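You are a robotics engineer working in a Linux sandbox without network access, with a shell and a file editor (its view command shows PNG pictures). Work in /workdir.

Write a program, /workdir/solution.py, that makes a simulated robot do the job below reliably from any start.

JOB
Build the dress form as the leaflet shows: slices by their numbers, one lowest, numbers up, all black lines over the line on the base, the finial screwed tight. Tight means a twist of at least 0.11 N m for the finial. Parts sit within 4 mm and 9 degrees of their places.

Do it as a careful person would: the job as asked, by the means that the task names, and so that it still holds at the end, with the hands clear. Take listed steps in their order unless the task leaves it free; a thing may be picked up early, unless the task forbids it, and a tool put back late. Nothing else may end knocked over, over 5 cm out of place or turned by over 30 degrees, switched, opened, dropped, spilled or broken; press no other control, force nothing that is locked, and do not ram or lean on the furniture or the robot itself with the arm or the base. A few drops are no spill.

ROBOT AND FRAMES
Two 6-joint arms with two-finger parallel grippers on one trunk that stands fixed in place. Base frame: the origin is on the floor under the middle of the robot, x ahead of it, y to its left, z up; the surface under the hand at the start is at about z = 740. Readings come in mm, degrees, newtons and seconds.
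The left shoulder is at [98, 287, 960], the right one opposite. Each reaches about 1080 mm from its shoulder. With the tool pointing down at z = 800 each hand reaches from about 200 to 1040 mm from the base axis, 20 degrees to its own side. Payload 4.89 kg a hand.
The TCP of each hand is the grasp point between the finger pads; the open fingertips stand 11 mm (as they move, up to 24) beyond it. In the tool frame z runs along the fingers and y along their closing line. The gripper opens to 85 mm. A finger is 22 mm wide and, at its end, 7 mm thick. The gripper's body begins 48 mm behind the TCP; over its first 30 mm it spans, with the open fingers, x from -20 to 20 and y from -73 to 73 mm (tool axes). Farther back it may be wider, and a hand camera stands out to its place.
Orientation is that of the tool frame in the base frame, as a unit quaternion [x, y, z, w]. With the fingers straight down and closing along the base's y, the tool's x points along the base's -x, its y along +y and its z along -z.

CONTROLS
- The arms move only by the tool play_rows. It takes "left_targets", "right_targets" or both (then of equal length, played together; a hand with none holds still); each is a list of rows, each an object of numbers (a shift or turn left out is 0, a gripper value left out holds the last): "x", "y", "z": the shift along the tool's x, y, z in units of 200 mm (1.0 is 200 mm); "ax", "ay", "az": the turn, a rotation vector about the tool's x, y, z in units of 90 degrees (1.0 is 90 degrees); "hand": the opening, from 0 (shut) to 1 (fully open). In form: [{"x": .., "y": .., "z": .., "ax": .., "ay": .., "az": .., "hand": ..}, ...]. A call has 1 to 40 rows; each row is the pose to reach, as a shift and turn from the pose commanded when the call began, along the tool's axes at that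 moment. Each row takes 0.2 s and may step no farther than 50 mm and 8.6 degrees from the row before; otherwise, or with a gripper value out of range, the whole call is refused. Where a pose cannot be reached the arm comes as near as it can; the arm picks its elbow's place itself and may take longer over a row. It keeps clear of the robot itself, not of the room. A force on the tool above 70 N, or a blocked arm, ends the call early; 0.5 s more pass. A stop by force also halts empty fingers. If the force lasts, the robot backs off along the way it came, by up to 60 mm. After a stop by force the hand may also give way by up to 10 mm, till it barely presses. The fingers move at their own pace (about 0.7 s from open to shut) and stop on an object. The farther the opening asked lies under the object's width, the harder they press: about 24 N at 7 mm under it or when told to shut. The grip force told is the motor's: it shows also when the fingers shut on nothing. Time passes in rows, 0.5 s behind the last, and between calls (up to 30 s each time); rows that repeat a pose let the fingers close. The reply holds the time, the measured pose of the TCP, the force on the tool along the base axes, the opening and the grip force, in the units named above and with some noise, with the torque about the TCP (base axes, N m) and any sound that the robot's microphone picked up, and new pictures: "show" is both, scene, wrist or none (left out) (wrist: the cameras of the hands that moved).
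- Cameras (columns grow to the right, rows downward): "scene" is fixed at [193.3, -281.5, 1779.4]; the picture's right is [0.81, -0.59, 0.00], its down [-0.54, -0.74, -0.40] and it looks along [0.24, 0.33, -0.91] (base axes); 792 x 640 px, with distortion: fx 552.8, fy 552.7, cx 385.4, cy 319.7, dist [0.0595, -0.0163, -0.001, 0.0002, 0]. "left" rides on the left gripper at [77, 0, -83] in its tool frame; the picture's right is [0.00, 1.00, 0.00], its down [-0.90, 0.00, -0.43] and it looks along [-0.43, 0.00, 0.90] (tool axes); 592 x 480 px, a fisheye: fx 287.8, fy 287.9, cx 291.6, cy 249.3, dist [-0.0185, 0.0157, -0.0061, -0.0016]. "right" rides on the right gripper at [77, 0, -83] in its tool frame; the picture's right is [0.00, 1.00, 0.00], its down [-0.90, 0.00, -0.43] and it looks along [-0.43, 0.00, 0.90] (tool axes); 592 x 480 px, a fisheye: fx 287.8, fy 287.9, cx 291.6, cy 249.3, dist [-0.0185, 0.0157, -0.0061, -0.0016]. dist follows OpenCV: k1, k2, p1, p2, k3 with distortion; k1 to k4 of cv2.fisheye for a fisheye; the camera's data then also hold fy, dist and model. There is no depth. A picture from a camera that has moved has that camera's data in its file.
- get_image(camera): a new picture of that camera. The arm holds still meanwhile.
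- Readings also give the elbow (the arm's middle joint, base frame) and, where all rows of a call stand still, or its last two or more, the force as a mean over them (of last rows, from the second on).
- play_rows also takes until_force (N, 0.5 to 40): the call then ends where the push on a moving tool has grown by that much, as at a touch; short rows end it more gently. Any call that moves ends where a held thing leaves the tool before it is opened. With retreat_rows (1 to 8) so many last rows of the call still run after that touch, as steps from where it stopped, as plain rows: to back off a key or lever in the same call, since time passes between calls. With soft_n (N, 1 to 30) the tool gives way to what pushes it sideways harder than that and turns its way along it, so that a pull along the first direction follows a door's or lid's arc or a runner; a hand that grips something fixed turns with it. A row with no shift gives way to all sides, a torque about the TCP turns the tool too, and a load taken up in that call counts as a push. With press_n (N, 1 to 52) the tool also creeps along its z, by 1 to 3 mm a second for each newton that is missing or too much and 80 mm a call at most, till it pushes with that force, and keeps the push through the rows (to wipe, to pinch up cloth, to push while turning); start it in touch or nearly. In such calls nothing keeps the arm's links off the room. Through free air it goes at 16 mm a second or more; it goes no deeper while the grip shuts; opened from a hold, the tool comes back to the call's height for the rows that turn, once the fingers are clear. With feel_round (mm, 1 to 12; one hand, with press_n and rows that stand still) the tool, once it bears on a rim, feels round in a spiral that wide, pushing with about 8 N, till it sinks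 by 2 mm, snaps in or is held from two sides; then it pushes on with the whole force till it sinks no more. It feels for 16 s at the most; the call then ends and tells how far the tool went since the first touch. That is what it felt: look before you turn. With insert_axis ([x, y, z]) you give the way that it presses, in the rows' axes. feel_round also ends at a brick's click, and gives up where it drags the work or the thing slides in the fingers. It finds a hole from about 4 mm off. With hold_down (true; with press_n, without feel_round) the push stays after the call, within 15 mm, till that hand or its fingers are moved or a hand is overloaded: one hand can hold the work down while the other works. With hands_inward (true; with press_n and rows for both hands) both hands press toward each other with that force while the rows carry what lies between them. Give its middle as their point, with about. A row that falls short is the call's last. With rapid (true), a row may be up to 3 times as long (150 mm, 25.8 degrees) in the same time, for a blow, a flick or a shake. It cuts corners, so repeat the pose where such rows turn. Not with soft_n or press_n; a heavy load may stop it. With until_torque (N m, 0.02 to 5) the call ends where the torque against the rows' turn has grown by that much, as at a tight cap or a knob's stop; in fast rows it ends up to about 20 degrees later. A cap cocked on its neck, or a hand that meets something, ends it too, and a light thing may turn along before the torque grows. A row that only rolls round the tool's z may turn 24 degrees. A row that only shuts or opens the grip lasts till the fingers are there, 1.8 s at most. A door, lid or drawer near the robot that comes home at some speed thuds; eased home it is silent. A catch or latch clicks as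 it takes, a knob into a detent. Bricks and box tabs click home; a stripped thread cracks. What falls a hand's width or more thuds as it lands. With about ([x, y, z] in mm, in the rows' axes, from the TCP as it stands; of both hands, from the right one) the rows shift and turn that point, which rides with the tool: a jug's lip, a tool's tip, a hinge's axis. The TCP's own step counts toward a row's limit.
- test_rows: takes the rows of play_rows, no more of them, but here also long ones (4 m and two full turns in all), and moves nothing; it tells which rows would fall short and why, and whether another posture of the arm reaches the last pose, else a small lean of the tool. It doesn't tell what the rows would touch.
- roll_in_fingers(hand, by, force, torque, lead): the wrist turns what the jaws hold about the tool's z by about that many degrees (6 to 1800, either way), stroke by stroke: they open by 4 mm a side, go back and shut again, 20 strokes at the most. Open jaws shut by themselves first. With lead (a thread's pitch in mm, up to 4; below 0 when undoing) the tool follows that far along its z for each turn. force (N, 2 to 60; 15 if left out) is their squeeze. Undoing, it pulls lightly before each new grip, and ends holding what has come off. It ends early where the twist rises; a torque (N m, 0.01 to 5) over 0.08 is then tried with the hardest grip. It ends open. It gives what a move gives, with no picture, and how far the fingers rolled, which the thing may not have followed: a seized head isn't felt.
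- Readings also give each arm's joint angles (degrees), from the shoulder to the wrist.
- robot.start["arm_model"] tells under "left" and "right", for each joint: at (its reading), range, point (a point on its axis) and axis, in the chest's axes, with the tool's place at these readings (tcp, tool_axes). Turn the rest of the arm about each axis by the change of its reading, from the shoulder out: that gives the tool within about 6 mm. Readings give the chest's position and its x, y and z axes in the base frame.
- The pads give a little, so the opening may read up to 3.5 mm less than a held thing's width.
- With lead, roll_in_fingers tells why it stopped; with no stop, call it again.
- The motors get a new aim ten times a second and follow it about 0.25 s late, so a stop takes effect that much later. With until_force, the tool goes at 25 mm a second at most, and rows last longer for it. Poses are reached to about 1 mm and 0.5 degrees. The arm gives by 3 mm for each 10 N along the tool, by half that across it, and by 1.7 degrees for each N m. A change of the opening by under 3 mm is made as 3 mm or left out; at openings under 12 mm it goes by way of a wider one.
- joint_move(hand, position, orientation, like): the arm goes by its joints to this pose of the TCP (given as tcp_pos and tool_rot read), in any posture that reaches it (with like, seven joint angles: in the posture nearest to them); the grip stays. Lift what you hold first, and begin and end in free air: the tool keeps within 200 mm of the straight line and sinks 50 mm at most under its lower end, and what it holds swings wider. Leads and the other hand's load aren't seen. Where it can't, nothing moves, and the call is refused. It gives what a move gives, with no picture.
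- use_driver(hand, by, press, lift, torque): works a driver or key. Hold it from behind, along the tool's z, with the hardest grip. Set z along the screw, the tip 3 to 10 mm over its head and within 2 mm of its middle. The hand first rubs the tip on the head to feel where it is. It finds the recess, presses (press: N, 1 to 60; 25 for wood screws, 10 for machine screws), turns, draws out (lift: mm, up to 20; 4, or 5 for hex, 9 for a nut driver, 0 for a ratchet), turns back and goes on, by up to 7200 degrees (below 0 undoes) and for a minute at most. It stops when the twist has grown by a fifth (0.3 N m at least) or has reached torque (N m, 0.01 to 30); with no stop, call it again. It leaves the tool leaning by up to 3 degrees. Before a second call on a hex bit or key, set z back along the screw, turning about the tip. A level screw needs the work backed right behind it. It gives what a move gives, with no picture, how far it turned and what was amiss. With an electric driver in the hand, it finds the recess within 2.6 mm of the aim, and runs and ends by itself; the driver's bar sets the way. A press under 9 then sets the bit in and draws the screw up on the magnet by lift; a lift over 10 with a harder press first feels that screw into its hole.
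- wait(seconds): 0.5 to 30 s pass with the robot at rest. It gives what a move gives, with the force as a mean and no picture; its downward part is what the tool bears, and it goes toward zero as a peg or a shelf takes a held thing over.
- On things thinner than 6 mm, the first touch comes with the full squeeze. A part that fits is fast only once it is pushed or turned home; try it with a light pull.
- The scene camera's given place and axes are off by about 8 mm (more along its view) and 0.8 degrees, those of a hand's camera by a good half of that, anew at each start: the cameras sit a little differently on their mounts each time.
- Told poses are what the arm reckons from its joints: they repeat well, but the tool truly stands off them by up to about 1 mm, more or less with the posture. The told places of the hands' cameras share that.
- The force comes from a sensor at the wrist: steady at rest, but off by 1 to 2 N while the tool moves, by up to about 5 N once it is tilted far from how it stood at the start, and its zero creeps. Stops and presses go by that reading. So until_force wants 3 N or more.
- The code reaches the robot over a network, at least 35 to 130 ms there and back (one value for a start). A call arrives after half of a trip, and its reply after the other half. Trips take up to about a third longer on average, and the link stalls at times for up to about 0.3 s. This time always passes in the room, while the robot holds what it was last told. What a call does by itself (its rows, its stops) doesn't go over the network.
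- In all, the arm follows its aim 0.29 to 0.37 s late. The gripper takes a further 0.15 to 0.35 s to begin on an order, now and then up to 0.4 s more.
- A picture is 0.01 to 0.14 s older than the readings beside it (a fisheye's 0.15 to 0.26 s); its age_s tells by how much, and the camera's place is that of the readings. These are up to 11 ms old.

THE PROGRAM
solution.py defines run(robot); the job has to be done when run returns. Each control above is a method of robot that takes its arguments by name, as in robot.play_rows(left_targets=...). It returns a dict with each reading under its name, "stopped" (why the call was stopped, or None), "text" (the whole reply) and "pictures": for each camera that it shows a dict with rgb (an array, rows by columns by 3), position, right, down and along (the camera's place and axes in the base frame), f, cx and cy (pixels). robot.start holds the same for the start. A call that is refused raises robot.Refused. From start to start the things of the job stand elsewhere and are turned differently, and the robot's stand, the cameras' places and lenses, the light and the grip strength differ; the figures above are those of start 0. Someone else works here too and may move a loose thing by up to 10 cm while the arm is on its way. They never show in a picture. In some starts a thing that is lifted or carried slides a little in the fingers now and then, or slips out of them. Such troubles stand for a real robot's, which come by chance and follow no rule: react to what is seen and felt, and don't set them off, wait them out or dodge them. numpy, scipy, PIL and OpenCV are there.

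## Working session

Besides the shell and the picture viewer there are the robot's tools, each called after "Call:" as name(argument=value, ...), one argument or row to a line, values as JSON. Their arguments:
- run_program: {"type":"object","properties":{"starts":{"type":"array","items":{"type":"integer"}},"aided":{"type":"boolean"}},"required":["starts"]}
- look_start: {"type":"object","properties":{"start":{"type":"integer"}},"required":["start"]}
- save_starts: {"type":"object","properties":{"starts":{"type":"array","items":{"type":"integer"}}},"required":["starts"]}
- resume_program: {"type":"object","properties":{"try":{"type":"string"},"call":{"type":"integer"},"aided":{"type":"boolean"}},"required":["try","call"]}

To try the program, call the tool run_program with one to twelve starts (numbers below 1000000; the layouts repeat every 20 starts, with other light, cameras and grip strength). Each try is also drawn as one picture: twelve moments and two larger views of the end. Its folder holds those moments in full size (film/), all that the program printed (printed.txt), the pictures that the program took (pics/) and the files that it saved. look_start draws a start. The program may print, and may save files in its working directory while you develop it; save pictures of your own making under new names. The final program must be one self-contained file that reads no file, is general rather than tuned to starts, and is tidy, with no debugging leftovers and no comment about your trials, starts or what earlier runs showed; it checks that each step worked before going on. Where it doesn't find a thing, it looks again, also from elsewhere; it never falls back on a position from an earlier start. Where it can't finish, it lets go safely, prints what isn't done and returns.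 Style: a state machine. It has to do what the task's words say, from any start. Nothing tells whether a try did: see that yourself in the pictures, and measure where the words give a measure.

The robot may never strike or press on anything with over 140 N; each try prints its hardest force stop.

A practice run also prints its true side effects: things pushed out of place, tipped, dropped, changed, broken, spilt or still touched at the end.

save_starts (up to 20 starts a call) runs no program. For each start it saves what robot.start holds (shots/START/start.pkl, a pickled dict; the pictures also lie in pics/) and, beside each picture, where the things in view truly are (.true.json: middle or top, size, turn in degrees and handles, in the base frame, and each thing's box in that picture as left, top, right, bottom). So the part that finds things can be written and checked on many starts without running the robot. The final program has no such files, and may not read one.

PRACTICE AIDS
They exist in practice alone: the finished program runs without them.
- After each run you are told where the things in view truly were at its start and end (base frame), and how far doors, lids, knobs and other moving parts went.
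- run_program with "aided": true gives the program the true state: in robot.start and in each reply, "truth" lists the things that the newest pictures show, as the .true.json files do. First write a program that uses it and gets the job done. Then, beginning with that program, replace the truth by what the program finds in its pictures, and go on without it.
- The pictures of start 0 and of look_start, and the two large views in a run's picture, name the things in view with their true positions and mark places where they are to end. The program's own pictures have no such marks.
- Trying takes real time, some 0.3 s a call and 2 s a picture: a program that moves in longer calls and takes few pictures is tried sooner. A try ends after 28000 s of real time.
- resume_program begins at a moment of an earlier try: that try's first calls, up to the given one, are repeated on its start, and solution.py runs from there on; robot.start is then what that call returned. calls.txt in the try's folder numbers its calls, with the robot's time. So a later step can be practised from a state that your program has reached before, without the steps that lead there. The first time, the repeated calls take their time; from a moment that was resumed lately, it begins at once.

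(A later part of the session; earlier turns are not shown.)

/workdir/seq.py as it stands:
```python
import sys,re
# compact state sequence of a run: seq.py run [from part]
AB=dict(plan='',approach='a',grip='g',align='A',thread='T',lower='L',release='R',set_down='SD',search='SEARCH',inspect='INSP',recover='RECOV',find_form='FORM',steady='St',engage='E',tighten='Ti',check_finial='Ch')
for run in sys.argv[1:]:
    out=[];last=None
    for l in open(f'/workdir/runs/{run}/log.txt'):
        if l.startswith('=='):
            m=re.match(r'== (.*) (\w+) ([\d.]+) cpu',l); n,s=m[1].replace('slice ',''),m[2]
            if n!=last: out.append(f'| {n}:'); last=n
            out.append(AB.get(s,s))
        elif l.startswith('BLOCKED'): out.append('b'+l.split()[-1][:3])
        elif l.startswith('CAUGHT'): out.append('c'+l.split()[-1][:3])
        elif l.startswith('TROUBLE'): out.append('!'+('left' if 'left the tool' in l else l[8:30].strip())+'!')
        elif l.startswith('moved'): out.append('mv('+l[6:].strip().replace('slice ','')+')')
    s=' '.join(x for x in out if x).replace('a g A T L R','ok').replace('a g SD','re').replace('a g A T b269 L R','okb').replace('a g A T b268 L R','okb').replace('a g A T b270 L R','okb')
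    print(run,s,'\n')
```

Call:
run_program(
  starts=[30,18,37,10,17,22,23,24,26,27,28,34],
  aided=true,
)

```text
start 30: the program ran to its end; ended at 1518 s after 717 calls; force stops 0; side effects: none; picture: runs/015_start30/film.png
truly, at the start (base frame, mm): dress form base middle [571.0, -117.0, 875.0], turned -169.0 degrees; stem ball middle [621.0, -296.0, 762.0], turned 105.0 degrees; pin dish middle [649.0, 169.0, 754.0], turned -145.0 degrees; stem column middle [690.0, 24.0, 753.0], turned -73.0 degrees; hip plate middle [471.0, -244.0, 752.0], turned -96.0 degrees; body slice middle [448.0, -511.0, 753.0], turned 54.0 degrees; body slice middle [390.0, 181.0, 754.0], turned -89.0 degrees; body slice middle [379.0, -237.0, 754.0], turned -4.0 degrees; body slice middle [515.0, 284.0, 754.0], turned -179.0 degrees; body slice middle [570.0, 21.0, 753.0], turned -132.0 degrees; body slice middle [339.0, -475.0, 754.0], turned -159.0 degrees; body slice middle [362.0, 290.0, 754.0], turned -106.0 degrees; body slice middle [441.0, -325.0, 754.0], turned -85.0 degrees; body slice middle [463.0, 176.0, 754.0], turned -95.0 degrees; body slice middle [344.0, -357.0, 754.0], turned -44.0 degrees; body slice middle [637.0, 266.0, 754.0], turned 41.0 degrees
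truly, at the end (base frame, mm): dress form base middle [571.0, -117.0, 875.0], turned -169.0 degrees; stem ball middle [570.0, -117.0, 774.0], turned -143.0 degrees; pin dish middle [571.0, -117.0, 794.0], turned 155.0 degrees; stem column middle [571.0, -116.0, 808.0], turned 140.0 degrees; hip plate middle [571.0, -117.0, 830.0], turned 12.0 degrees; body slice middle [571.0, -119.0, 841.0], turned -169.0 degrees; body slice middle [572.0, -119.0, 853.0], turned -168.0 degrees; body slice middle [572.0, -119.0, 864.0], turned -169.0 degrees; body slice middle [572.0, -118.0, 876.0], turned -169.0 degrees; body slice middle [571.0, -117.0, 888.0], turned -169.0 degrees; body slice middle [571.0, -116.0, 900.0], turned -169.0 degrees; body slice middle [571.0, -116.0, 912.0], turned -169.0 degrees; body slice middle [570.0, -113.0, 924.0], turned -168.0 degrees; body slice middle [570.0, -113.0, 936.0], turned -169.0 degrees; body slice middle [570.0, -113.0, 948.0], turned -169.0 degrees; body slice middle [571.0, -116.0, 960.0], turned -169.0 degrees
The dress form is built.

start 18: the program ran to its end; ended at 1269 s after 651 calls; force stops 0; side effects: none; picture: runs/015_start18/film.png
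truly, at the start (base frame, mm): dress form base middle [436.0, -52.0, 875.0], turned -94.0 degrees; stem ball middle [356.0, -225.0, 762.0], turned -94.0 degrees; pin dish middle [434.0, 210.0, 754.0], turned -101.0 degrees; stem column middle [518.0, 167.0, 765.0], turned 148.0 degrees; hip plate middle [442.0, -191.0, 752.0], turned -100.0 degrees; body slice middle [396.0, -479.0, 752.0], turned -153.0 degrees; body slice middle [265.0, 249.0, 754.0], turned 90.0 degrees; body slice middle [279.0, -225.0, 754.0], turned -96.0 degrees; body slice middle [370.0, 319.0, 754.0], turned -106.0 degrees; body slice middle [415.0, 71.0, 754.0], turned 175.0 degrees; body slice middle [285.0, -456.0, 754.0], turned -122.0 degrees; body slice middle [289.0, 351.0, 754.0], turned 89.0 degrees; body slice middle [353.0, -324.0, 754.0], turned -96.0 degrees; body slice middle [352.0, 221.0, 754.0], turned -99.0 degrees; body slice middle [273.0, -325.0, 754.0], turned -87.0 degrees; body slice middle [488.0, 342.0, 754.0], turned -70.0 degrees
truly, at the end (base frame, mm): dress form base middle [436.0, -52.0, 875.0], turned -94.0 degrees; pin dish middle [437.0, -53.0, 794.0], turned -110.0 degrees; stem column middle [436.0, -52.0, 808.0], turned 137.0 degrees; hip plate middle [437.0, -52.0, 830.0], turned -95.0 degrees; body slice middle [439.0, -52.0, 841.0], turned -96.0 degrees; body slice middle [439.0, -52.0, 853.0], turned -95.0 degrees; body slice middle [439.0, -52.0, 864.0], turned -95.0 degrees; body slice middle [438.0, -52.0, 876.0], turned -95.0 degrees; body slice middle [436.0, -52.0, 888.0], turned -95.0 degrees; body slice middle [436.0, -52.0, 900.0], turned -94.0 degrees; body slice middle [436.0, -52.0, 912.0], turned -94.0 degrees; body slice middle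 [433.0, -52.0, 924.0], turned -94.0 degrees; body slice middle [433.0, -52.0, 936.0], turned -95.0 degrees; body slice middle [433.0, -52.0, 948.0], turned -95.0 degrees; body slice middle [436.0, -52.0, 960.0], turned -95.0 degrees; body slice middle [437.0, -52.0, 972.0], turned -95.0 degrees
The dress form is built.

start 37: the program ran to its end; ended at 1386 s after 663 calls; force stops 0; side effects: none; picture: runs/015_start37/film.png
truly, at the start (base frame, mm): dress form base middle [679.0, -19.0, 875.0], turned -9.0 degrees; stem ball middle [689.0, -149.0, 762.0], turned 153.0 degrees; pin dish middle [807.0, 272.0, 754.0], turned -153.0 degrees; stem column middle [618.0, 107.0, 765.0], turned -59.0 degrees; hip plate middle [711.0, -383.0, 752.0], turned 11.0 degrees; body slice middle [608.0, -375.0, 754.0], turned -88.0 degrees; body slice middle [547.0, 242.0, 754.0], turned -83.0 degrees; body slice middle [523.0, -126.0, 753.0], turned 142.0 degrees; body slice middle [612.0, 402.0, 752.0], turned 146.0 degrees; body slice middle [669.0, 162.0, 754.0], turned 80.0 degrees; body slice middle [502.0, -374.0, 754.0], turned 136.0 degrees; body slice middle [538.0, 341.0, 754.0], turned -86.0 degrees; body slice middle [603.0, -274.0, 754.0], turned -96.0 degrees; body slice middle [619.0, 246.0, 754.0], turned -88.0 degrees; body slice middle [514.0, -278.0, 754.0], turned 127.0 degrees; body slice middle [703.0, 382.0, 754.0], turned -68.0 degrees
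truly, at the end (base frame, mm): dress form base middle [679.0, -20.0, 875.0], turned -9.0 degrees; stem ball middle [679.0, -20.0, 774.0], turned 172.0 degrees; pin dish middle [679.0, -20.0, 794.0], turned -175.0 degrees; stem column middle [680.0, -19.0, 808.0], turned 8.0 degrees; hip plate middle [679.0, -20.0, 830.0], turned 170.0 degrees; body slice middle [680.0, -17.0, 841.0], turned -9.0 degrees; body slice middle [680.0, -17.0, 853.0], turned -9.0 degrees; body slice middle [679.0, -18.0, 864.0], turned -9.0 degrees; body slice middle [679.0, -19.0, 876.0], turned -9.0 degrees; body slice middle [679.0, -20.0, 888.0], turned -9.0 degrees; body slice middle [679.0, -20.0, 900.0], turned -9.0 degrees; body slice middle [679.0, -21.0, 912.0], turned -9.0 degrees; body slice middle [678.0, -23.0, 924.0], turned -9.0 degrees; body slice middle [678.0, -24.0, 936.0], turned -10.0 degrees; body slice middle [678.0, -23.0, 948.0], turned -9.0 degrees; body slice middle [679.0, -21.0, 960.0], turned -9.0 degrees
The dress form is built.

start 10: the program ran to its end; ended at 1480 s after 738 calls; force stops 0; side effects: none; picture: runs/015_start10/film.png
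truly, at the start (base frame, mm): dress form base middle [571.0, -117.0, 875.0], turned -169.0 degrees; stem ball middle [621.0, -296.0, 762.0], turned 105.0 degrees; pin dish middle [649.0, 169.0, 754.0], turned -145.0 degrees; stem column middle [690.0, 24.0, 753.0], turned -73.0 degrees; hip plate middle [471.0, -243.0, 752.0], turned -96.0 degrees; body slice middle [448.0, -511.0, 753.0], turned 54.0 degrees; body slice middle [390.0, 181.0, 754.0], turned -89.0 degrees; body slice middle [379.0, -237.0, 754.0], turned -4.0 degrees; body slice middle [515.0, 285.0, 754.0], turned -179.0 degrees; body slice middle [570.0, 21.0, 753.0], turned -132.0 degrees; body slice middle [339.0, -475.0, 754.0], turned -159.0 degrees; body slice middle [362.0, 290.0, 754.0], turned -106.0 degrees; body slice middle [441.0, -325.0, 754.0], turned -85.0 degrees; body slice middle [462.0, 177.0, 754.0], turned -95.0 degrees; body slice middle [344.0, -356.0, 754.0], turned -44.0 degrees; body slice middle [637.0, 266.0, 754.0], turned 41.0 degrees
truly, at the end (base frame, mm): dress form base middle [571.0, -117.0, 875.0], turned -169.0 degrees; stem ball middle [571.0, -116.0, 774.0], turned -173.0 degrees; pin dish middle [571.0, -117.0, 794.0], turned 148.0 degrees; stem column middle [571.0, -118.0, 808.0], turned -174.0 degrees; hip plate middle [571.0, -117.0, 830.0], turned 12.0 degrees; body slice middle [572.0, -119.0, 841.0], turned -169.0 degrees; body slice middle [571.0, -119.0, 853.0], turned -169.0 degrees; body slice middle [571.0, -119.0, 864.0], turned -169.0 degrees; body slice middle [571.0, -118.0, 876.0], turned -169.0 degrees; body slice middle [571.0, -117.0, 888.0], turned -169.0 degrees; body slice middle [571.0, -116.0, 900.0], turned -170.0 degrees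; body slice middle [571.0, -116.0, 912.0], turned -169.0 degrees; body slice middle [570.0, -114.0, 924.0], turned -169.0 degrees; body slice middle [571.0, -113.0, 936.0], turned -169.0 degrees; body slice middle [570.0, -113.0, 948.0], turned -169.0 degrees; body slice middle [571.0, -116.0, 960.0], turned -170.0 degrees
The dress form is built.

start 17: the program ran to its end; ended at 1327 s after 654 calls; force stops 0; side effects: none; picture: runs/015_start17/film.png
truly, at the start (base frame, mm): dress form base middle [679.0, -19.0, 875.0], turned -9.0 degrees; stem ball middle [689.0, -149.0, 762.0], turned 153.0 degrees; pin dish middle [807.0, 272.0, 754.0], turned -153.0 degrees; stem column middle [618.0, 107.0, 765.0], turned -59.0 degrees; hip plate middle [711.0, -383.0, 752.0], turned 11.0 degrees; body slice middle [608.0, -375.0, 754.0], turned -88.0 degrees; body slice middle [547.0, 242.0, 754.0], turned -83.0 degrees; body slice middle [523.0, -126.0, 753.0], turned 142.0 degrees; body slice middle [612.0, 402.0, 752.0], turned 146.0 degrees; body slice middle [669.0, 162.0, 754.0], turned 80.0 degrees; body slice middle [502.0, -374.0, 754.0], turned 136.0 degrees; body slice middle [538.0, 341.0, 754.0], turned -86.0 degrees; body slice middle [603.0, -274.0, 754.0], turned -96.0 degrees; body slice middle [619.0, 246.0, 754.0], turned -88.0 degrees; body slice middle [514.0, -278.0, 754.0], turned 127.0 degrees; body slice middle [703.0, 382.0, 754.0], turned -68.0 degrees
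truly, at the end (base frame, mm): dress form base middle [678.0, -20.0, 875.0], turned -11.0 degrees; stem ball middle [677.0, -21.0, 774.0], turned 170.0 degrees; pin dish middle [678.0, -20.0, 794.0], turned -151.0 degrees; stem column middle [679.0, -20.0, 808.0], turned 14.0 degrees; hip plate middle [678.0, -20.0, 830.0], turned 169.0 degrees; body slice middle [678.0, -18.0, 841.0], turned -11.0 degrees; body slice middle [678.0, -18.0, 853.0], turned -11.0 degrees; body slice middle [678.0, -18.0, 864.0], turned -12.0 degrees; body slice middle [678.0, -19.0, 876.0], turned -12.0 degrees; body slice middle [678.0, -21.0, 888.0], turned -11.0 degrees; body slice middle [678.0, -22.0, 900.0], turned -11.0 degrees; body slice middle [678.0, -22.0, 912.0], turned -11.0 degrees; body slice middle [677.0, -24.0, 924.0], turned -11.0 degrees; body slice middle [677.0, -24.0, 936.0], turned -12.0 degrees; body slice middle [677.0, -24.0, 948.0], turned -9.0 degrees; body slice middle [677.0, -21.0, 960.0], turned -10.0 degrees
The dress form is built.

start 22: the program ran to its end; ended at 1294 s after 642 calls; force stops 0; side effects: none; picture: runs/015_start22/film.png
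truly, at the start (base frame, mm): dress form base middle [437.0, -11.0, 875.0], turned -89.0 degrees; stem ball middle [453.0, -228.0, 762.0], turned 115.0 degrees; pin dish middle [446.0, 261.0, 754.0], turned 140.0 degrees; stem column middle [363.0, 177.0, 765.0], turned -85.0 degrees; hip plate middle [449.0, -140.0, 752.0], turned -55.0 degrees; body slice middle [415.0, -432.0, 753.0], turned 79.0 degrees; body slice middle [271.0, 271.0, 754.0], turned -87.0 degrees; body slice middle [286.0, -152.0, 754.0], turned -154.0 degrees; body slice middle [372.0, 406.0, 754.0], turned 90.0 degrees; body slice middle [407.0, 110.0, 751.0], turned 45.0 degrees; body slice middle [272.0, -380.0, 754.0], turned -168.0 degrees; body slice middle [274.0, 402.0, 754.0], turned -111.0 degrees; body slice middle [361.0, -279.0, 754.0], turned -95.0 degrees; body slice middle [344.0, 269.0, 754.0], turned -92.0 degrees; body slice middle [282.0, -282.0, 754.0], turned -86.0 degrees; body slice middle [470.0, 375.0, 754.0], turned 148.0 degrees
truly, at the end (base frame, mm): dress form base middle [437.0, -11.0, 875.0], turned -88.0 degrees; stem ball middle [437.0, -11.0, 774.0], turned 103.0 degrees; pin dish middle [438.0, -11.0, 794.0], turned -166.0 degrees; stem column middle [437.0, -12.0, 808.0], turned -17.0 degrees; hip plate middle [437.0, -11.0, 830.0], turned -87.0 degrees; body slice middle [440.0, -11.0, 841.0], turned -87.0 degrees; body slice middle [440.0, -11.0, 853.0], turned -86.0 degrees; body slice middle [440.0, -11.0, 864.0], turned -87.0 degrees; body slice middle [439.0, -11.0, 876.0], turned -88.0 degrees; body slice middle [437.0, -11.0, 888.0], turned -88.0 degrees; body slice middle [437.0, -11.0, 900.0], turned -88.0 degrees; body slice middle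 [436.0, -11.0, 912.0], turned -89.0 degrees; body slice middle [434.0, -11.0, 924.0], turned -88.0 degrees; body slice middle [434.0, -11.0, 936.0], turned -88.0 degrees; body slice middle [434.0, -11.0, 948.0], turned -88.0 degrees; body slice middle [437.0, -11.0, 960.0], turned -88.0 degrees
The dress form is built.

start 23: the program ran to its end; ended at 1217 s after 602 calls; force stops 0; side effects: none; picture: runs/015_start23/film.png
truly, at the start (base frame, mm): dress form base middle [489.0, -95.0, 875.0], turned -87.0 degrees; stem ball middle [353.0, -286.0, 762.0], turned -91.0 degrees; pin dish middle [465.0, 175.0, 754.0], turned -68.0 degrees; stem column middle [384.0, 1.0, 761.0], turned 29.0 degrees; hip plate middle [466.0, -275.0, 752.0], turned 75.0 degrees; body slice middle [399.0, -477.0, 754.0], turned 33.0 degrees; body slice middle [280.0, 157.0, 754.0], turned -81.0 degrees; body slice middle [273.0, -262.0, 754.0], turned 121.0 degrees; body slice middle [341.0, 315.0, 752.0], turned -178.0 degrees; body slice middle [435.0, 95.0, 754.0], turned -177.0 degrees; body slice middle [286.0, -490.0, 754.0], turned -84.0 degrees; body slice middle [269.0, 256.0, 754.0], turned -84.0 degrees; body slice middle [367.0, -362.0, 754.0], turned 168.0 degrees; body slice middle [353.0, 162.0, 754.0], turned -87.0 degrees; body slice middle [277.0, -390.0, 754.0], turned -84.0 degrees; body slice middle [440.0, 267.0, 754.0], turned -33.0 degrees
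truly, at the end (base frame, mm): dress form base middle [488.0, -95.0, 875.0], turned -88.0 degrees; stem ball middle [487.0, -95.0, 774.0], turned -55.0 degrees; pin dish middle [489.0, -95.0, 794.0], turned -83.0 degrees; stem column middle [487.0, -95.0, 808.0], turned 65.0 degrees; hip plate middle [488.0, -95.0, 830.0], turned 93.0 degrees; body slice middle [490.0, -95.0, 841.0], turned -88.0 degrees; body slice middle [490.0, -95.0, 853.0], turned -87.0 degrees; body slice middle [490.0, -95.0, 864.0], turned -87.0 degrees; body slice middle [489.0, -95.0, 876.0], turned -88.0 degrees; body slice middle [488.0, -95.0, 888.0], turned -88.0 degrees; body slice middle [488.0, -95.0, 900.0], turned -88.0 degrees; body slice middle [487.0, -95.0, 912.0], turned -88.0 degrees; body slice middle [485.0, -95.0, 924.0], turned -88.0 degrees; body slice middle [485.0, -95.0, 936.0], turned -88.0 degrees; body slice middle [485.0, -95.0, 948.0], turned -87.0 degrees; body slice middle [487.0, -95.0, 960.0], turned -87.0 degrees
The dress form is built.

start 24: the program ran to its end; ended at 1316 s after 607 calls; force stops 0; side effects: none; picture: runs/015_start24/film.png
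truly, at the start (base frame, mm): dress form base middle [464.0, -147.0, 875.0], turned -15.0 degrees; stem ball middle [443.0, -568.0, 762.0], turned 35.0 degrees; pin dish middle [503.0, 117.0, 754.0], turned -138.0 degrees; stem column middle [524.0, 11.0, 765.0], turned -15.0 degrees; hip plate middle [482.0, -316.0, 752.0], turned 4.0 degrees; body slice middle [356.0, -566.0, 754.0], turned -142.0 degrees; body slice middle [279.0, 115.0, 754.0], turned -86.0 degrees; body slice middle [246.0, -300.0, 754.0], turned 110.0 degrees; body slice middle [357.0, 215.0, 754.0], turned -98.0 degrees; body slice middle [435.0, 15.0, 754.0], turned -94.0 degrees; body slice middle [256.0, -514.0, 754.0], turned -167.0 degrees; body slice middle [277.0, 243.0, 754.0], turned -171.0 degrees; body slice middle [397.0, -454.0, 754.0], turned 158.0 degrees; body slice middle [387.0, 111.0, 754.0], turned -72.0 degrees; body slice middle [269.0, -421.0, 754.0], turned 95.0 degrees; body slice middle [487.0, 265.0, 753.0], turned -39.0 degrees
truly, at the end (base frame, mm): dress form base middle [464.0, -147.0, 875.0], turned -16.0 degrees; stem ball middle [464.0, -147.0, 774.0], turned -43.0 degrees; pin dish middle [465.0, -148.0, 794.0], turned -85.0 degrees; stem column middle [465.0, -148.0, 808.0], turned -9.0 degrees; hip plate middle [464.0, -147.0, 830.0], turned -16.0 degrees; body slice middle [465.0, -145.0, 841.0], turned -16.0 degrees; body slice middle [465.0, -145.0, 853.0], turned -16.0 degrees; body slice middle [465.0, -145.0, 864.0], turned -15.0 degrees; body slice middle [464.0, -146.0, 876.0], turned -16.0 degrees; body slice middle [465.0, -147.0, 888.0], turned -16.0 degrees; body slice middle [464.0, -148.0, 900.0], turned -16.0 degrees; body slice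 middle [464.0, -148.0, 912.0], turned -16.0 degrees; body slice middle [463.0, -151.0, 924.0], turned -16.0 degrees; body slice middle [464.0, -151.0, 936.0], turned -15.0 degrees; body slice middle [463.0, -151.0, 948.0], turned -15.0 degrees; body slice middle [464.0, -148.0, 960.0], turned -16.0 degrees
The dress form is built.

start 26: the program ran to its end; ended at 1460 s after 712 calls; force stops 0; side effects: none; picture: runs/015_start26/film.png
truly, at the start (base frame, mm): dress form base middle [716.0, -65.0, 875.0], turned 56.0 degrees; stem ball middle [743.0, -212.0, 762.0], turned 21.0 degrees; pin dish middle [821.0, 227.0, 754.0], turned -30.0 degrees; stem column middle [634.0, 103.0, 765.0], turned -105.0 degrees; hip plate middle [715.0, -273.0, 752.0], turned 178.0 degrees; body slice middle [644.0, -447.0, 754.0], turned -90.0 degrees; body slice middle [565.0, 241.0, 754.0], turned -105.0 degrees; body slice middle [571.0, -245.0, 754.0], turned -97.0 degrees; body slice middle [654.0, 362.0, 754.0], turned -145.0 degrees; body slice middle [730.0, 122.0, 754.0], turned -96.0 degrees; body slice middle [541.0, -471.0, 754.0], turned -65.0 degrees; body slice middle [577.0, 326.0, 754.0], turned -91.0 degrees; body slice middle [655.0, -362.0, 754.0], turned -3.0 degrees; body slice middle [650.0, 224.0, 754.0], turned -93.0 degrees; body slice middle [562.0, -345.0, 754.0], turned -89.0 degrees; body slice middle [750.0, 328.0, 754.0], turned -121.0 degrees
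truly, at the end (base frame, mm): dress form base middle [716.0, -65.0, 875.0], turned 55.0 degrees; stem ball middle [716.0, -65.0, 774.0], turned 18.0 degrees; pin dish middle [716.0, -65.0, 794.0], turned -32.0 degrees; stem column middle [716.0, -65.0, 808.0], turned -39.0 degrees; hip plate middle [716.0, -65.0, 830.0], turned -125.0 degrees; body slice middle [714.0, -64.0, 841.0], turned 55.0 degrees; body slice middle [714.0, -64.0, 853.0], turned 57.0 degrees; body slice middle [714.0, -64.0, 864.0], turned 54.0 degrees; body slice middle [715.0, -64.0, 876.0], turned 55.0 degrees; body slice middle [716.0, -65.0, 888.0], turned 55.0 degrees; body slice middle [716.0, -66.0, 900.0], turned 55.0 degrees; body slice middle [717.0, -66.0, 912.0], turned 55.0 degrees; body slice middle [719.0, -67.0, 924.0], turned 55.0 degrees; body slice middle [719.0, -67.0, 936.0], turned 55.0 degrees; body slice middle [719.0, -67.0, 948.0], turned 55.0 degrees; body slice middle [717.0, -66.0, 960.0], turned 54.0 degrees
The dress form is built.

start 27: the program ran to its end; ended at 1369 s after 690 calls; force stops 0; side effects: none; picture: runs/015_start27/film.png
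truly, at the start (base frame, mm): dress form base middle [577.0, -3.0, 875.0], turned -128.0 degrees; stem ball middle [476.0, -188.0, 762.0], turned -78.0 degrees; pin dish middle [626.0, 294.0, 754.0], turned 116.0 degrees; stem column middle [453.0, 191.0, 765.0], turned 102.0 degrees; hip plate middle [659.0, -239.0, 751.0], turned 64.0 degrees; body slice middle [456.0, -369.0, 754.0], turned -89.0 degrees; body slice middle [381.0, 267.0, 754.0], turned -87.0 degrees; body slice middle [380.0, -129.0, 754.0], turned -51.0 degrees; body slice middle [461.0, 397.0, 754.0], turned -36.0 degrees; body slice middle [574.0, 155.0, 754.0], turned 159.0 degrees; body slice middle [352.0, -421.0, 752.0], turned -125.0 degrees; body slice middle [352.0, 366.0, 754.0], turned -65.0 degrees; body slice middle [491.0, -274.0, 754.0], turned -100.0 degrees; body slice middle [454.0, 265.0, 754.0], turned -92.0 degrees; body slice middle [373.0, -267.0, 754.0], turned -88.0 degrees; body slice middle [537.0, 364.0, 754.0], turned -92.0 degrees
truly, at the end (base frame, mm): dress form base middle [578.0, -3.0, 875.0], turned -128.0 degrees; stem ball middle [577.0, -3.0, 774.0], turned -101.0 degrees; pin dish middle [578.0, -3.0, 794.0], turned 162.0 degrees; stem column middle [577.0, -2.0, 808.0], turned 32.0 degrees; hip plate middle [578.0, -3.0, 830.0], turned 51.0 degrees; body slice middle [579.0, -4.0, 841.0], turned -128.0 degrees; body slice middle [579.0, -4.0, 853.0], turned -129.0 degrees; body slice middle [579.0, -4.0, 864.0], turned -128.0 degrees; body slice middle [578.0, -4.0, 876.0], turned -128.0 degrees; body slice middle [578.0, -3.0, 888.0], turned -128.0 degrees; body slice middle [577.0, -3.0, 900.0], turned -128.0 degrees; body slice middle [576.0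, -2.0, 912.0], turned -128.0 degrees; body slice middle [574.0, -1.0, 924.0], turned -128.0 degrees; body slice middle [574.0, 0.0, 936.0], turned -128.0 degrees; body slice middle [574.0, -1.0, 948.0], turned -128.0 degrees; body slice middle [576.0, -2.0, 960.0], turned -128.0 degrees
The dress form is built.

start 28: the program ran to its end; ended at 1231 s after 580 calls; force stops 0; side effects: none; picture: runs/015_start28/film.png
truly, at the start (base frame, mm): dress form base middle [466.0, -74.0, 875.0], turned 176.0 degrees; stem ball middle [448.0, -431.0, 762.0], turned -67.0 degrees; pin dish middle [469.0, 214.0, 754.0], turned 16.0 degrees; stem column middle [363.0, 133.0, 765.0], turned -9.0 degrees; hip plate middle [410.0, -211.0, 752.0], turned -95.0 degrees; body slice middle [348.0, -449.0, 754.0], turned -45.0 degrees; body slice middle [260.0, 232.0, 754.0], turned 104.0 degrees; body slice middle [282.0, -212.0, 754.0], turned -112.0 degrees; body slice middle [374.0, 314.0, 754.0], turned -102.0 degrees; body slice middle [439.0, 109.0, 754.0], turned -98.0 degrees; body slice middle [245.0, -444.0, 754.0], turned -155.0 degrees; body slice middle [311.0, 371.0, 752.0], turned 72.0 degrees; body slice middle [331.0, -313.0, 754.0], turned -94.0 degrees; body slice middle [356.0, 222.0, 754.0], turned 109.0 degrees; body slice middle [240.0, -330.0, 754.0], turned 74.0 degrees; body slice middle [527.0, 337.0, 754.0], turned 161.0 degrees
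truly, at the end (base frame, mm): dress form base middle [466.0, -74.0, 875.0], turned 175.0 degrees; pin dish middle [465.0, -74.0, 794.0], turned 65.0 degrees; stem column middle [466.0, -74.0, 808.0], turned 79.0 degrees; hip plate middle [466.0, -74.0, 830.0], turned 176.0 degrees; body slice middle [466.0, -76.0, 841.0], turned 175.0 degrees; body slice middle [466.0, -76.0, 853.0], turned 174.0 degrees; body slice middle [466.0, -76.0, 864.0], turned 175.0 degrees; body slice middle [466.0, -75.0, 876.0], turned 175.0 degrees; body slice middle [466.0, -74.0, 888.0], turned 175.0 degrees; body slice middle [466.0, -73.0, 900.0], turned 175.0 degrees; body slice middle [466.0, -73.0, 912.0], turned 175.0 degrees; body slice middle [466.0, -70.0, 924.0], turned 175.0 degrees; body slice middle [466.0, -70.0, 936.0], turned 176.0 degrees; body slice middle [466.0, -70.0, 948.0], turned 175.0 degrees; body slice middle [466.0, -73.0, 960.0], turned 175.0 degrees; body slice middle [466.0, -74.0, 972.0], turned 175.0 degrees
The dress form is built.

start 34: the program ran to its end; ended at 1508 s after 795 calls; force stops 1, the hardest at 70 N; side effects: none; picture: runs/015_start34/film.png
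truly, at the start (base frame, mm): dress form base middle [693.0, 12.0, 875.0], turned -99.0 degrees; stem ball middle [608.0, -119.0, 757.0], turned -151.0 degrees; pin dish middle [697.0, 269.0, 754.0], turned -2.0 degrees; stem column middle [579.0, 207.0, 765.0], turned -86.0 degrees; hip plate middle [624.0, -220.0, 752.0], turned -24.0 degrees; body slice middle [617.0, -434.0, 753.0], turned 74.0 degrees; body slice middle [508.0, 283.0, 754.0], turned 57.0 degrees; body slice middle [494.0, -181.0, 754.0], turned 82.0 degrees; body slice middle [623.0, 365.0, 754.0], turned -65.0 degrees; body slice middle [677.0, 142.0, 754.0], turned -155.0 degrees; body slice middle [494.0, -399.0, 754.0], turned 16.0 degrees; body slice middle [497.0, 394.0, 754.0], turned -6.0 degrees; body slice middle [604.0, -340.0, 754.0], turned -10.0 degrees; body slice middle [594.0, 275.0, 754.0], turned -93.0 degrees; body slice middle [521.0, -288.0, 754.0], turned -84.0 degrees; body slice middle [734.0, 407.0, 754.0], turned 32.0 degrees
truly, at the end (base frame, mm): dress form base middle [693.0, 13.0, 875.0], turned -99.0 degrees; stem ball middle [694.0, 13.0, 774.0], turned 128.0 degrees; pin dish middle [694.0, 13.0, 794.0], turned 7.0 degrees; stem column middle [692.0, 13.0, 808.0], turned -89.0 degrees; hip plate middle [693.0, 13.0, 830.0], turned -100.0 degrees; body slice middle [695.0, 13.0, 841.0], turned -100.0 degrees; body slice middle [695.0, 12.0, 853.0], turned -99.0 degrees; body slice middle [695.0, 12.0, 864.0], turned -99.0 degrees; body slice middle [694.0, 13.0, 876.0], turned -99.0 degrees; body slice middle [693.0, 13.0, 888.0], turned -100.0 degrees; body slice middle [692.0, 13.0, 900.0], turned -99.0 degrees; body slice middle [692.0, 13.0,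 912.0], turned -99.0 degrees; body slice middle [690.0, 14.0, 924.0], turned -99.0 degrees; body slice middle [689.0, 14.0, 936.0], turned -99.0 degrees; body slice middle [690.0, 14.0, 948.0], turned -99.0 degrees; body slice middle [692.0, 13.0, 960.0], turned -100.0 degrees
The dress form is built.
```

```bash
cd /workdir && python3 seq.py $(cd runs; ls -d 015_*) && grep -n "TROUBLE" runs/015_*/log.txt | cut -c1-220; for r in runs/015_*; do echo $r $(grep '^==' $r/log.txt | tail -1); done
```

```text
015_start10 | ball: start find_room survey ok | dish: ok | column: re !left! RECOV INSP SEARCH re a mv(column) SEARCH ok | plate: ok | 1: re okb | 2: ok | 3: re okb | 4: re !left! RECOV SEARCH ok | 5: re ok | 6: re ok | 7: a g A T b267 L R | 8: re ok | 9: ok | 10: re okb | 11: ok | 12: ok | neck: ok | cap: ok | finial: re a g A St A E Ti Ti R INSP Ch | None: finish 

015_start17 | ball: start find_room survey ok | dish: ok | column: ok | plate: ok | 1: ok | 2: ok | 3: re okb | 4: re okb | 5: re ok | 6: re ok | 7: a g A T b267 L R | 8: re ok | 9: a g A T b245 L c240 R | 10: re ok | 11: ok | 12: okb | neck: ok | cap: ok | finial: a g A St A E Ti Ti R INSP Ch | None: finish 

015_start18 | ball: start find_room survey ok | dish: ok | column: ok | plate: ok | 1: a g !left! RECOV SEARCH re ok | 2: ok | 3: okb | 4: a g A !left! RECOV SEARCH re ok | 5: a g A !left! RECOV INSP SEARCH re okb | 6: ok | 7: ok | 8: ok | 9: ok | 10: ok | 11: ok | 12: ok | neck: ok | cap: ok | finial: a g A St A E Ti Ti R INSP Ch | None: finish 

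015_start22 | ball: start find_room survey ok | dish: ok | column: ok | plate: ok | 1: re ok | 2: ok | 3: re ok | 4: a g A !left! RECOV SEARCH okb | 5: re ok | 6: a g A T b242 L R | 7: ok | 8: re ok | 9: ok | 10: okb | 11: ok | 12: re ok | neck: re ok | cap: ok | finial: a g A St A E Ti Ti R INSP Ch | None: finish 

015_start23 | ball: start find_room survey a g A T L !left! RECOV INSP | dish: ok | column: re ok | plate: ok | 1: ok | 2: a g A T b248 L c128 R | 3: ok | 4: re ok | 5: ok | 6: re ok | 7: okb | 8: ok | 9: ok | 10: ok | 11: re ok | 12: ok | neck: ok | cap: ok | finial: re a g A St A E Ti Ti R INSP Ch | None: finish 

015_start24 | ball: start find_room survey ok | dish: ok | column: ok | plate: re ok | 1: okb | 2: re okb | 3: re okb | 4: ok | 5: ok | 6: ok | 7: ok | 8: ok | 9: ok | 10: okb | 11: re okb | 12: ok | neck: re ok | cap: ok | finial: a g A St A E Ti Ti R INSP Ch | None: finish 

015_start26 | ball: start find_room survey ok | dish: ok | column: ok | plate: re ok | 1: ok | 2: re ok | 3: okb | 4: re ok | 5: re ok | 6: ok | 7: re ok | 8: re ok | 9: re ok | 10: ok | 11: re ok | 12: re ok | neck: re ok | cap: ok | finial: a g A St A E Ti Ti R INSP Ch | None: finish 

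015_start27 | ball: start find_room survey a g A T L !left! RECOV INSP | dish: ok | column: ok | plate: a mv(plate) SEARCH re ok | 1: re ok | 2: ok | 3: ok | 4: ok | 5: ok | 6: re SEARCH re SEARCH ok | 7: ok | 8: re ok | 9: ok | 10: ok | 11: ok | 12: a g A !left! RECOV SEARCH re ok | neck: re ok | cap: ok | finial: a g A St A E Ti Ti R INSP Ch | None: finish 

015_start28 | ball: start find_room survey ok | dish: ok | column: ok | plate: ok | 1: re ok | 2: ok | 3: okb | 4: ok | 5: ok | 6: ok | 7: re ok | 8: ok | 9: re ok | 10: ok | 11: ok | 12: ok | neck: ok | cap: ok | finial: re a g A St A E Ti Ti R INSP Ch | None: finish 

015_start30 | ball: start find_room survey a g A T L !left! RECOV INSP | dish: ok | column: re SEARCH re ok | plate: ok | 1: re ok | 2: ok | 3: re ok | 4: re ok | 5: re ok | 6: re ok | 7: ok | 8: re ok | 9: ok | 10: re okb | 11: a g A T b267 L R | 12: ok | neck: ok | cap: ok | finial: re a g A St A E Ti Ti R INSP Ch | None: finish 

015_start34 | ball: start find_room survey SEARCH re ok | dish: ok | column: ok | plate: ok | 1: re ok | 2: ok | 3: ok | 4: a g !left! RECOV SD ok | 5: okb | 6: ok | 7: re ok | 8: ok | 9: ok | 10: ok | 11: ok | 12: SEARCH re ok | neck: ok | cap: ok | finial: re a g A St A E !stopped in row 4 (righ! RECOV SD a g A St A E Ti Ti R INSP Ch | None: finish 

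015_start37 | ball: start find_room survey ok | dish: ok | column: ok | plate: ok | 1: okb | 2: ok | 3: re a g A T b271 b260 A T b259 L R | 4: re okb | 5: re ok | 6: re okb | 7: ok | 8: re ok | 9: ok | 10: re !left! RECOV SEARCH ok | 11: ok | 12: ok | neck: ok | cap: ok | finial: a g A St A E Ti Ti R INSP Ch | None: finish 

runs/015_start10/log.txt:155:TROUBLE stopped in row 14 (left hand): the held thing left the tool; the commanded pose is now the measured one 
runs/015_start10/log.txt:481:TROUBLE stopped in row 12 (left hand): the held thing left the tool; the commanded pose is now the measured one 
runs/015_start18/log.txt:211:TROUBLE stopped in row 4 (right hand): the held thing left the tool; the commanded pose is now the measured one 
runs/015_start18/log.txt:389:TROUBLE stopped in row 6 (left hand): the held thing left the tool; the commanded pose is now the measured one 
runs/015_start18/log.txt:485:TROUBLE stopped in row 7 (left hand): the held thing left the tool; the commanded pose is now the measured one 
runs/015_start22/log.txt:382:TROUBLE stopped in row 5 (left hand): the held thing left the tool; the commanded pose is now the measured one 
runs/015_start23/log.txt:81:TROUBLE stopped in row 6 (right hand): the held thing left the tool; the commanded pose is now the measured one 
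runs/015_start27/log.txt:85:TROUBLE stopped in row 12 (right hand): the held thing left the tool; the commanded pose is now the measured one 
runs/015_start27/log.txt:780:TROUBLE stopped in row 19 (left hand): the held thing left the tool; the commanded pose is now the measured one 
runs/015_start30/log.txt:98:TROUBLE stopped in row 7 (right hand): the held thing left the tool; the commanded pose is now the measured one 
runs/015_start34/log.txt:502:TROUBLE stopped in row 4 (left hand): the held thing left the tool; the commanded pose is now the measured one 
runs/015_start34/log.txt:1082:TROUBLE stopped in row 4 (right hand): the force on the tool passed its limit at 70 N (the readings are from after the stop); the commanded pose is now the measured one 
runs/015_start37/log.txt:716:TROUBLE stopped in row 8 (right hand): the held thing left the tool; the commanded pose is now the measured one 
runs/015_start10 == None finish 1474.2 cpu 67
runs/015_start17 == None finish 1319.5 cpu 46
runs/015_start18 == None finish 1263.8 cpu 55
runs/015_start22 == None finish 1290.1 cpu 55
runs/015_start23 == None finish 1212.6 cpu 53
runs/015_start24 == None finish 1310.9 cpu 48
runs/015_start26 == None finish 1452.0 cpu 55
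runs/015_start27 == None finish 1365.1 cpu 65
runs/015_start28 == None finish 1225.8 cpu 53
runs/015_start30 == None finish 1512.2 cpu 61
runs/015_start34 == None finish 1499.9 cpu 99
runs/015_start37 == None finish 1378.9 cpu 47
```

```bash
cd /workdir
sed -n 1040,1150p runs/015_start34/log.txt | cut -c1-330
```

```text
== finial set_down 1183.8 cpu 91
r 32  [551.16  24.08 815.4 ] err [-0.06  0.12 -0.2  -0.16  0.05 -0.11] F [ 0.1  2.7 -3.9] w 25.6 17.9 t 1192.6  
hold [-0.95  0.03  0.01 -0.    0.    0.  ] 0.66 0.66
   snap 105
r 3  [551.13  24.14 785.39] err [ 0.27  0.16 -0.19 -0.13 -0.07 -0.03] F [-0.1  2.2 -4.4] w 25.6 18.3 t 1194.0  
r 16 {'until_force': 3} [551.22  24.2  768.8 ] err [ 0.08  0.2   0.   -0.04  0.05 -0.04] F [-0.3  2.4 -3.1] w 25.6 17.8 t 1197.3 stopped in row 14 (right hand): the force on the tool changed by as much as was asked; the 
r 1  [551.22  24.2  768.8 ] err [ 0.08  0.2  -0.1  -0.04  0.05 -0.04] F [-0.33  2.61 -3.59] w 42.8 0.1 t 1198.8  
r 4  [551.22  24.2  813.8 ] err [ 0.08  0.    0.   -0.04  0.05 -0.04] F [ 0.   2.6 -4.3] w 42.4 0.1 t 1200.3  
== finial plan 1200.3 cpu 93
grasp left [558.37  12.06 740.    -0.     0.    29.89] tool az 30 lean 0 direct 48 
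== finial approach 1200.3 cpu 93
r 20  [ 340.   -370.15 1220.  ] err [ 0.3  -0.95 -0.2   0.34 -0.23  0.34] F [0.4 0.6 0.3] w 42.4 0.1 t 1206.0  
l 23  [558.37  12.06 817.33] err [-1.27 -0.16 -0.23 -0.14  0.08 -0.09] F [0.  0.1 0.2] w 48.8 0.0 t 1211.4  
seen [ 0.41  0.64 -0.    0.   -0.   -0.  ] 0.41 True
   snap 106
== finial grip 1211.4 cpu 94
l 9 {'until_force': 4} [558.41  12.82 772.33] err [ 0.39  0.08  0.57 -0.14  0.08  0.02] F [0.1 0.3 0.6] w 48.8 0.1 t 1214.0  
l 1  [558.41  12.82 772.33] err [ 0.39  0.08  0.67 -0.14  0.08  0.02] F [0.1  0.32 0.45] w 25.6 18.4 t 1215.7  
l 1  [558.41  12.82 772.33] err [ 0.39  0.08  0.67 -0.14  0.08  0.02] F [0.1  0.31 0.5 ] w 25.6 17.6 t 1216.5  
l 4  [558.41  12.82 817.33] err [ 0.59  0.08  0.67  0.25 -0.05  0.02] F [ 0.   0.1 -0.8] w 25.6 17.7 t 1218.0  
== finial align 1218.0 cpu 94
== finial steady 1218.0 cpu 94
l 23  [ 340.  440. 1220.] err [-0.2  -0.9   0.    0.34 -0.23 -0.23] F [-0.2 -0.4 -0.5] w 25.6 17.9 t 1223.6  
r 19  [677.47 -44.62 820.19] err [ 0.03 -2.18 -2.69 -0.05  0.11 -0.14] F [ 0.8 -1.2  3.5] w 0.0 17.4 t 1228.2  
r 2  [677.47 -44.62 820.19] err [ 0.03 -0.18  0.51 -0.09  0.08 -0.07] F [ 0.5 -1.7  2.8] w 0.0 17.7 t 1229.2  
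r 1  [677.48 -44.67 820.34] err [ 0.02 -0.13  0.16 -0.07  0.06 -0.05] F [ 0.63 -1.36  2.86] w 0.0 18.1 t 1230.1  
r 8 {'until_force': 5} [677.47 -44.62 783.19] err [-0.07  0.02  0.11 -0.09  0.08 -0.07] F [ 0.9 -1.2  2.9] w 0.0 17.3 t 1232.4  
r 9 {'until_force': 4} [677.47 -44.62 775.9 ] err [ 0.03  0.02  0.   -0.09  0.08 -0.07] F [ 1.1 -1.   3.7] w 0.0 17.1 t 1234.7 stopped in row 8 (right hand): the force on the tool changed by as much as was asked; the  
holder 75.0 59.999999999999986 True [0.03 0.02 0.71]
r 5 {'press_n': 15, 'hold_down': True} [677.4 -44.7 775.7] err [ 0.    0.    0.    0.38 -0.28 -0.06] F [ 0.29 -1.05 12.87] w 0.0 14.0 t 1236.3  
== finial align 1236.3 cpu 94
l 18  [ 742.24  -14.93 1052.13] err [-0.84 -0.57  0.07  0.23  0.   -0.16] F [0.1 0.5 0. ] w 25.6 17.8 t 1241.0  
l 5  [ 741.76   41.07 1052.13] err [-0.66  0.03  0.27  0.    0.    0.3 ] F [ 0.6 -0.2  0. ] w 25.6 17.2 t 1242.7  
hold [ 0.13 -0.25 -0.05  0.   -0.01 -0.  ] 0.56 0.56
   snap 107
rod (array([0.18, 0.09]), 0.61) (array([0.17, 0.1 ]), 0.61) (array([0.19, 0.09]), 0.61)
   snap 108
   snap 109
l 8  [ 692.84   13.   1045.18] err [-0.54  0.1   0.32  0.   -0.01 -0.16] F [-0.3  0.3  0.6] w 25.6 18.2 t 1245.2  
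rel [  0.54  -0.1  273.12  -0.     0.01  -0.16]
== finial engage 1245.2 cpu 94
l 14 {'until_force': 3} [ 693.    12.2 1042.8] err [0. 0. 0. 0. 0. 0.] F [-0.3  0.6  0.2] w 25.6 17.3 t 1246.5 stopped in row 4 (right hand): the force on the tool passed its limit at 70 N (the reading 
TROUBLE stopped in row 4 (right hand): the force on the tool passed its limit at 70 N (the readings are from after the stop); the commanded pose is now the measured one 
== finial recover 1246.5 cpu 94
r 4  [677.4 -44.7 820.7] err [ 0.1  -0.8   1.    0.71 -0.2  -0.25] F [ 0.9 -1.3  2.5] w 0.0 16.6 t 1247.9  
r 19  [ 340.   -370.15 1220.  ] err [-2.5  -3.45 -3.7   0.46 -0.46  0.11] F [0.4 0.8 0.1] w 0.0 17.2 t 1252.6  
r 2  [ 340.   -370.15 1220.  ] err [ 0.3   0.85  0.3  -0.34 -0.11  0.11] F [-0.1  0.1  0.1] w 0.0 17.1 t 1253.8  
l 2  [ 693.    12.2 1042.8] err [ 0.1   0.1   0.   -0.11 -0.11  0.  ] F [-0.03  0.42  0.06] w 25.6 17.8 t 1254.8  
l 5  [ 693.    12.2 1062.8] err [ 0.    0.1   0.2  -0.11 -0.11  0.  ] F [ 0.3  0.2 -0.6] w 25.6 17.4 t 1256.5  
== finial set_down 1256.5 cpu 95
l 16  [557.84  13.01 817.38] err [ 0.36 -0.61 -0.08 -0.34  0.22 -0.34] F [-0.3  0.6  0.4] w 25.6 17.9 t 1261.3  
hold [-0.58  0.07 -0.03  0.   -0.    0.  ] 0.53 0.53
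   snap 110
l 3  [558.05  12.65 787.44] err [-0.25 -0.25 -0.24 -0.14  0.09 -0.14] F [-0.3  0.   0.5] w 25.6 17.2 t 1262.7  
l 16 {'until_force': 3} [557.97  12.57 773.5 ] err [ 0.13 -0.27  0.   -0.1   0.06 -0.1 ] F [ 0.2 -0.2  0.9] w 25.6 17.9 t 1265.6 stopped in row 12 (left hand): the force on the tool changed by as much as was asked; the  
l 1  [557.97  12.57 773.5 ] err [ 0.13 -0.27  0.   -0.1   0.06 -0.1 ] F [ 0.14 -0.03  0.38] w 42.4 0.1 t 1266.9  
l 4  [557.97  12.57 818.5 ] err [ 0.03 -0.07  0.6  -0.1   0.06 -0.1 ] F [ 0.3 -0.1 -0.2] w 42.4 0.1 t 1268.4  
== finial plan 1268.4 cpu 96
grasp left [557.58  12.03 740.     0.     0.   179.66] tool az 180 lean 0 direct 48 
== finial approach 1268.4 cpu 96
l 2  [557.58  12.03 817.33] err [-0.48  0.07 -0.83 -0.12 -0.23 -0.  ] F [0. 0. 0.] w 48.4 0.0 t 1270.8  
seen [-0.66 -0.04 -0.   -0.    0.    0.  ] 0.51 True
   snap 111
== finial grip 1270.8 cpu 96
l 9 {'until_force': 4} [558.25  12.07 772.33] err [-0.45 -0.27 -0.03 -0.12 -0.23 -0.  ] F [-0.4  0.2  0. ] w 48.4 0.0 t 1273.3  
l 1  [558.25  12.07 772.33] err [ 0.35 -0.07 -0.33 -0.12 -0.23 -0.  ] F [-0.36  0.07  0.37] w 25.6 17.9 t 1274.8  
l 1  [558.25  12.07 772.33] err [ 0.35 -0.17 -0.33 -0.12 -0.23 -0.  ] F [-0.24  0.06  0.22] w 25.6 17.8 t 1275.7  
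l 4  [558.25  12.07 817.33] err [ 0.45 -0.37  0.37 -0.12 -0.23 -0.  ] F [-0.1 -0.1 -0.7] w 25.6 17.8 t 1277.1  
== finial align 1277.1 cpu 96
== finial steady 1277.1 cpu 96
l 18  [ 340.  440. 1220.] err [-1.3  -1.1  -0.1   0.34  0.11  0.23] F [-0.3  0.1  0. ] w 25.6 18.1 t 1281.7  
r 19  [677.63 -44.5  820.19] err [ 0.27  0.2   0.11 -0.41 -0.11  0.17] F [ 0.7 -1.   3.1] w 0.0 17.6 t 1286.2  
r 1  [677.82 -44.36 820.27] err [ 0.08 -0.14 -0.07 -0.12 -0.03  0.05] F [ 0.81 -1.18  3.12] w 0.0 17.5 t 1287.1  
r 8 {'until_force': 5} [677.63 -44.5  783.19] err [ 0.37 -0.2   0.31  0.01  0.01  0.18] F [ 1.1 -1.2  3.1] w 0.0 16.7 t 1289.4  
r 9 {'until_force': 4} [677.63 -44.5  775.8 ] err [ 0.47  0.    0.    0.15 -0.    0.19] F [ 1.  -1.2  3.7] w 0.0 17.4 t 1291.6 stopped in row 8 (right hand): the force on the tool changed by as much as was asked; the  
holder 75.0 59.999999999999986 True [0.47 0.   0.61]
r 5 {'press_n': 15, 'hold_down': True} [678.  -44.7 775.5] err [ 0.    0.    0.    0.57 -0.39  0.28] F [ 0.08 -1.29 12.77] w 0.0 14.5 t 1293.3  
== finial align 1293.3 cpu 97
l 18  [ 742.4   -14.81 1052.13] err [-0.3   0.11 -0.33 -0.    0.11  0.19] F [0.3 0.2 0.4] w 25.6 17.6 t 1297.9  
l 5  [ 741.91   41.19 1052.13] err [ 0.29  0.41  0.37  0.12 -0.34 -0.16] F [ 0.1 -0.2  0.4] w 25.6 17.8 t 1299.7  
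hold [ 0.33  0.02 -0.02  0.   -0.   -0.  ] 0.62 0.62
   snap 112
rod (array([ 0.69, -0.08]), 0.6) (array([-2.13, -0.23]), 0.23) (array([ 0.7 , -0.08]), 0.6)
   snap 113
   snap 114
l 8  [ 693.35   12.75 1045.15] err [-0.05 -0.25  0.05  0.    0.11 -0.16] F [ 0.1  0.2 -0.1] w 25.6 17.8 t 1302.1  
rel [  0.12   0.25 272.85  -0.    -0.11  -0.16]
== finial engage 1302.1 cpu 97
l 14 {'until_force': 3} [ 693.34   12.66 1040.8 ] err [-0.14 -0.26  0.    0.    0.07 -0.1 ] F [0.5 0.  0.1] w 25.6 17.9 t 1304.1 stopped in row 7 (left hand): the force on the tool changed by as much as was asked; the c 
finial at 268.44934591482985
twist [ 692.1    12.1  1039.5     1.26 -179.42   -1.08] 38.4 clock: 1356.4 | stops so far: 1, the hardest at 70 N | fingers rolled: 720.0 | strokes: 6
== finial tighten 1356.4 cpu 97
   snap 115
l 3  [ 693.68   12.78 1036.87] err [ 0.52  0.52  0.13 -0.34  0.11 -0.12] F [-0.5 -0.1  1. ] w 38.4 0.1 t 1357.8  
twist [ 692.3    12.7  1034.9     0.72 -179.99    1.44] 38.4 clock: 1410.7 | stops so far: 1, the hardest at 70 N | fingers rolled: 720.0 | strokes: 6
== finial tighten 1410.7 cpu 98
   snap 116
l 3  [ 693.68   12.78 1036.87] err [ 1.02 -0.08 -0.47 -0.12  0.46  0.  ] F [0.1 0.  0.2] w 38.4 0.2 t 1412.2  
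twist [ 693.7    13.1  1037.5     9.89 -179.38   -0.36] 38.4 clock: 1471.9 | stops so far: 1, the hardest at 70 N | fingers rolled: 710.0 | strokes: 7 | stopped: the twist at the wrist rose to the torque asked for
== finial release 1471.9 cpu 98
l 1  [ 693.7   13.1 1037.5] err [-0.2  0.   0.2  0.   0.   0. ] F [-0.15  0.13  0.3 ] w 41.6 0.0 t 1473.4  
l 5  [ 694.13   12.84 1107.5 ] err [-0.63 -0.44 -0.6   0.    0.    0.  ] F [ 0.5  0.2 -0.6] w 41.6 0.0 t 1475.1  
== finial inspect 1475.1 cpu 98
r 4  [678.  -44.7 820.5] err [-0.4  -0.6  -4.   -0.03  0.06  0.12] F [ 1.2 -1.1  2.9] w 0.0 17.3 t 1476.6  
r 2  [678.  -44.7 820.5] err [ 0.4   0.6   0.1  -0.03  0.06  0.12] F [ 1.1 -1.3  2.3] w 0.0 16.5 t 1477.7  
r 19  [ 340.   -370.15 1220.  ] err [-1.6   0.65 -2.1   0.34 -0.   -0.46] F [0.8 0.6 0.1] w 0.0 17.7 t 1482.3  
r 2  [ 340.   -370.15 1220.  ] err [-0.5   0.15 -0.1  -0.23 -0.23  0.  ] F [ 0.8  0.4 -0.1] w 0.0 16.8 t 1483.4  
== finial check_finial 1483.4 cpu 98
ORACLE [ 604.79  -38.54 1040.27] 1 (row 23: the arm would meet the robot's body; short by 4.0 mm and 6.0 degrees; no clear po
ORACLE [ 604.79  -38.54 1040.27] 1 (row 23: the arm would meet the robot's body; short by 4.0 mm and 6.0 degrees; no clear po
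ORACLE [ 604.79  -38.54 1040.27] 1 (row 23: the arm would meet the robot's body; short by 4.0 mm and 6.0 degrees; no clear po
```

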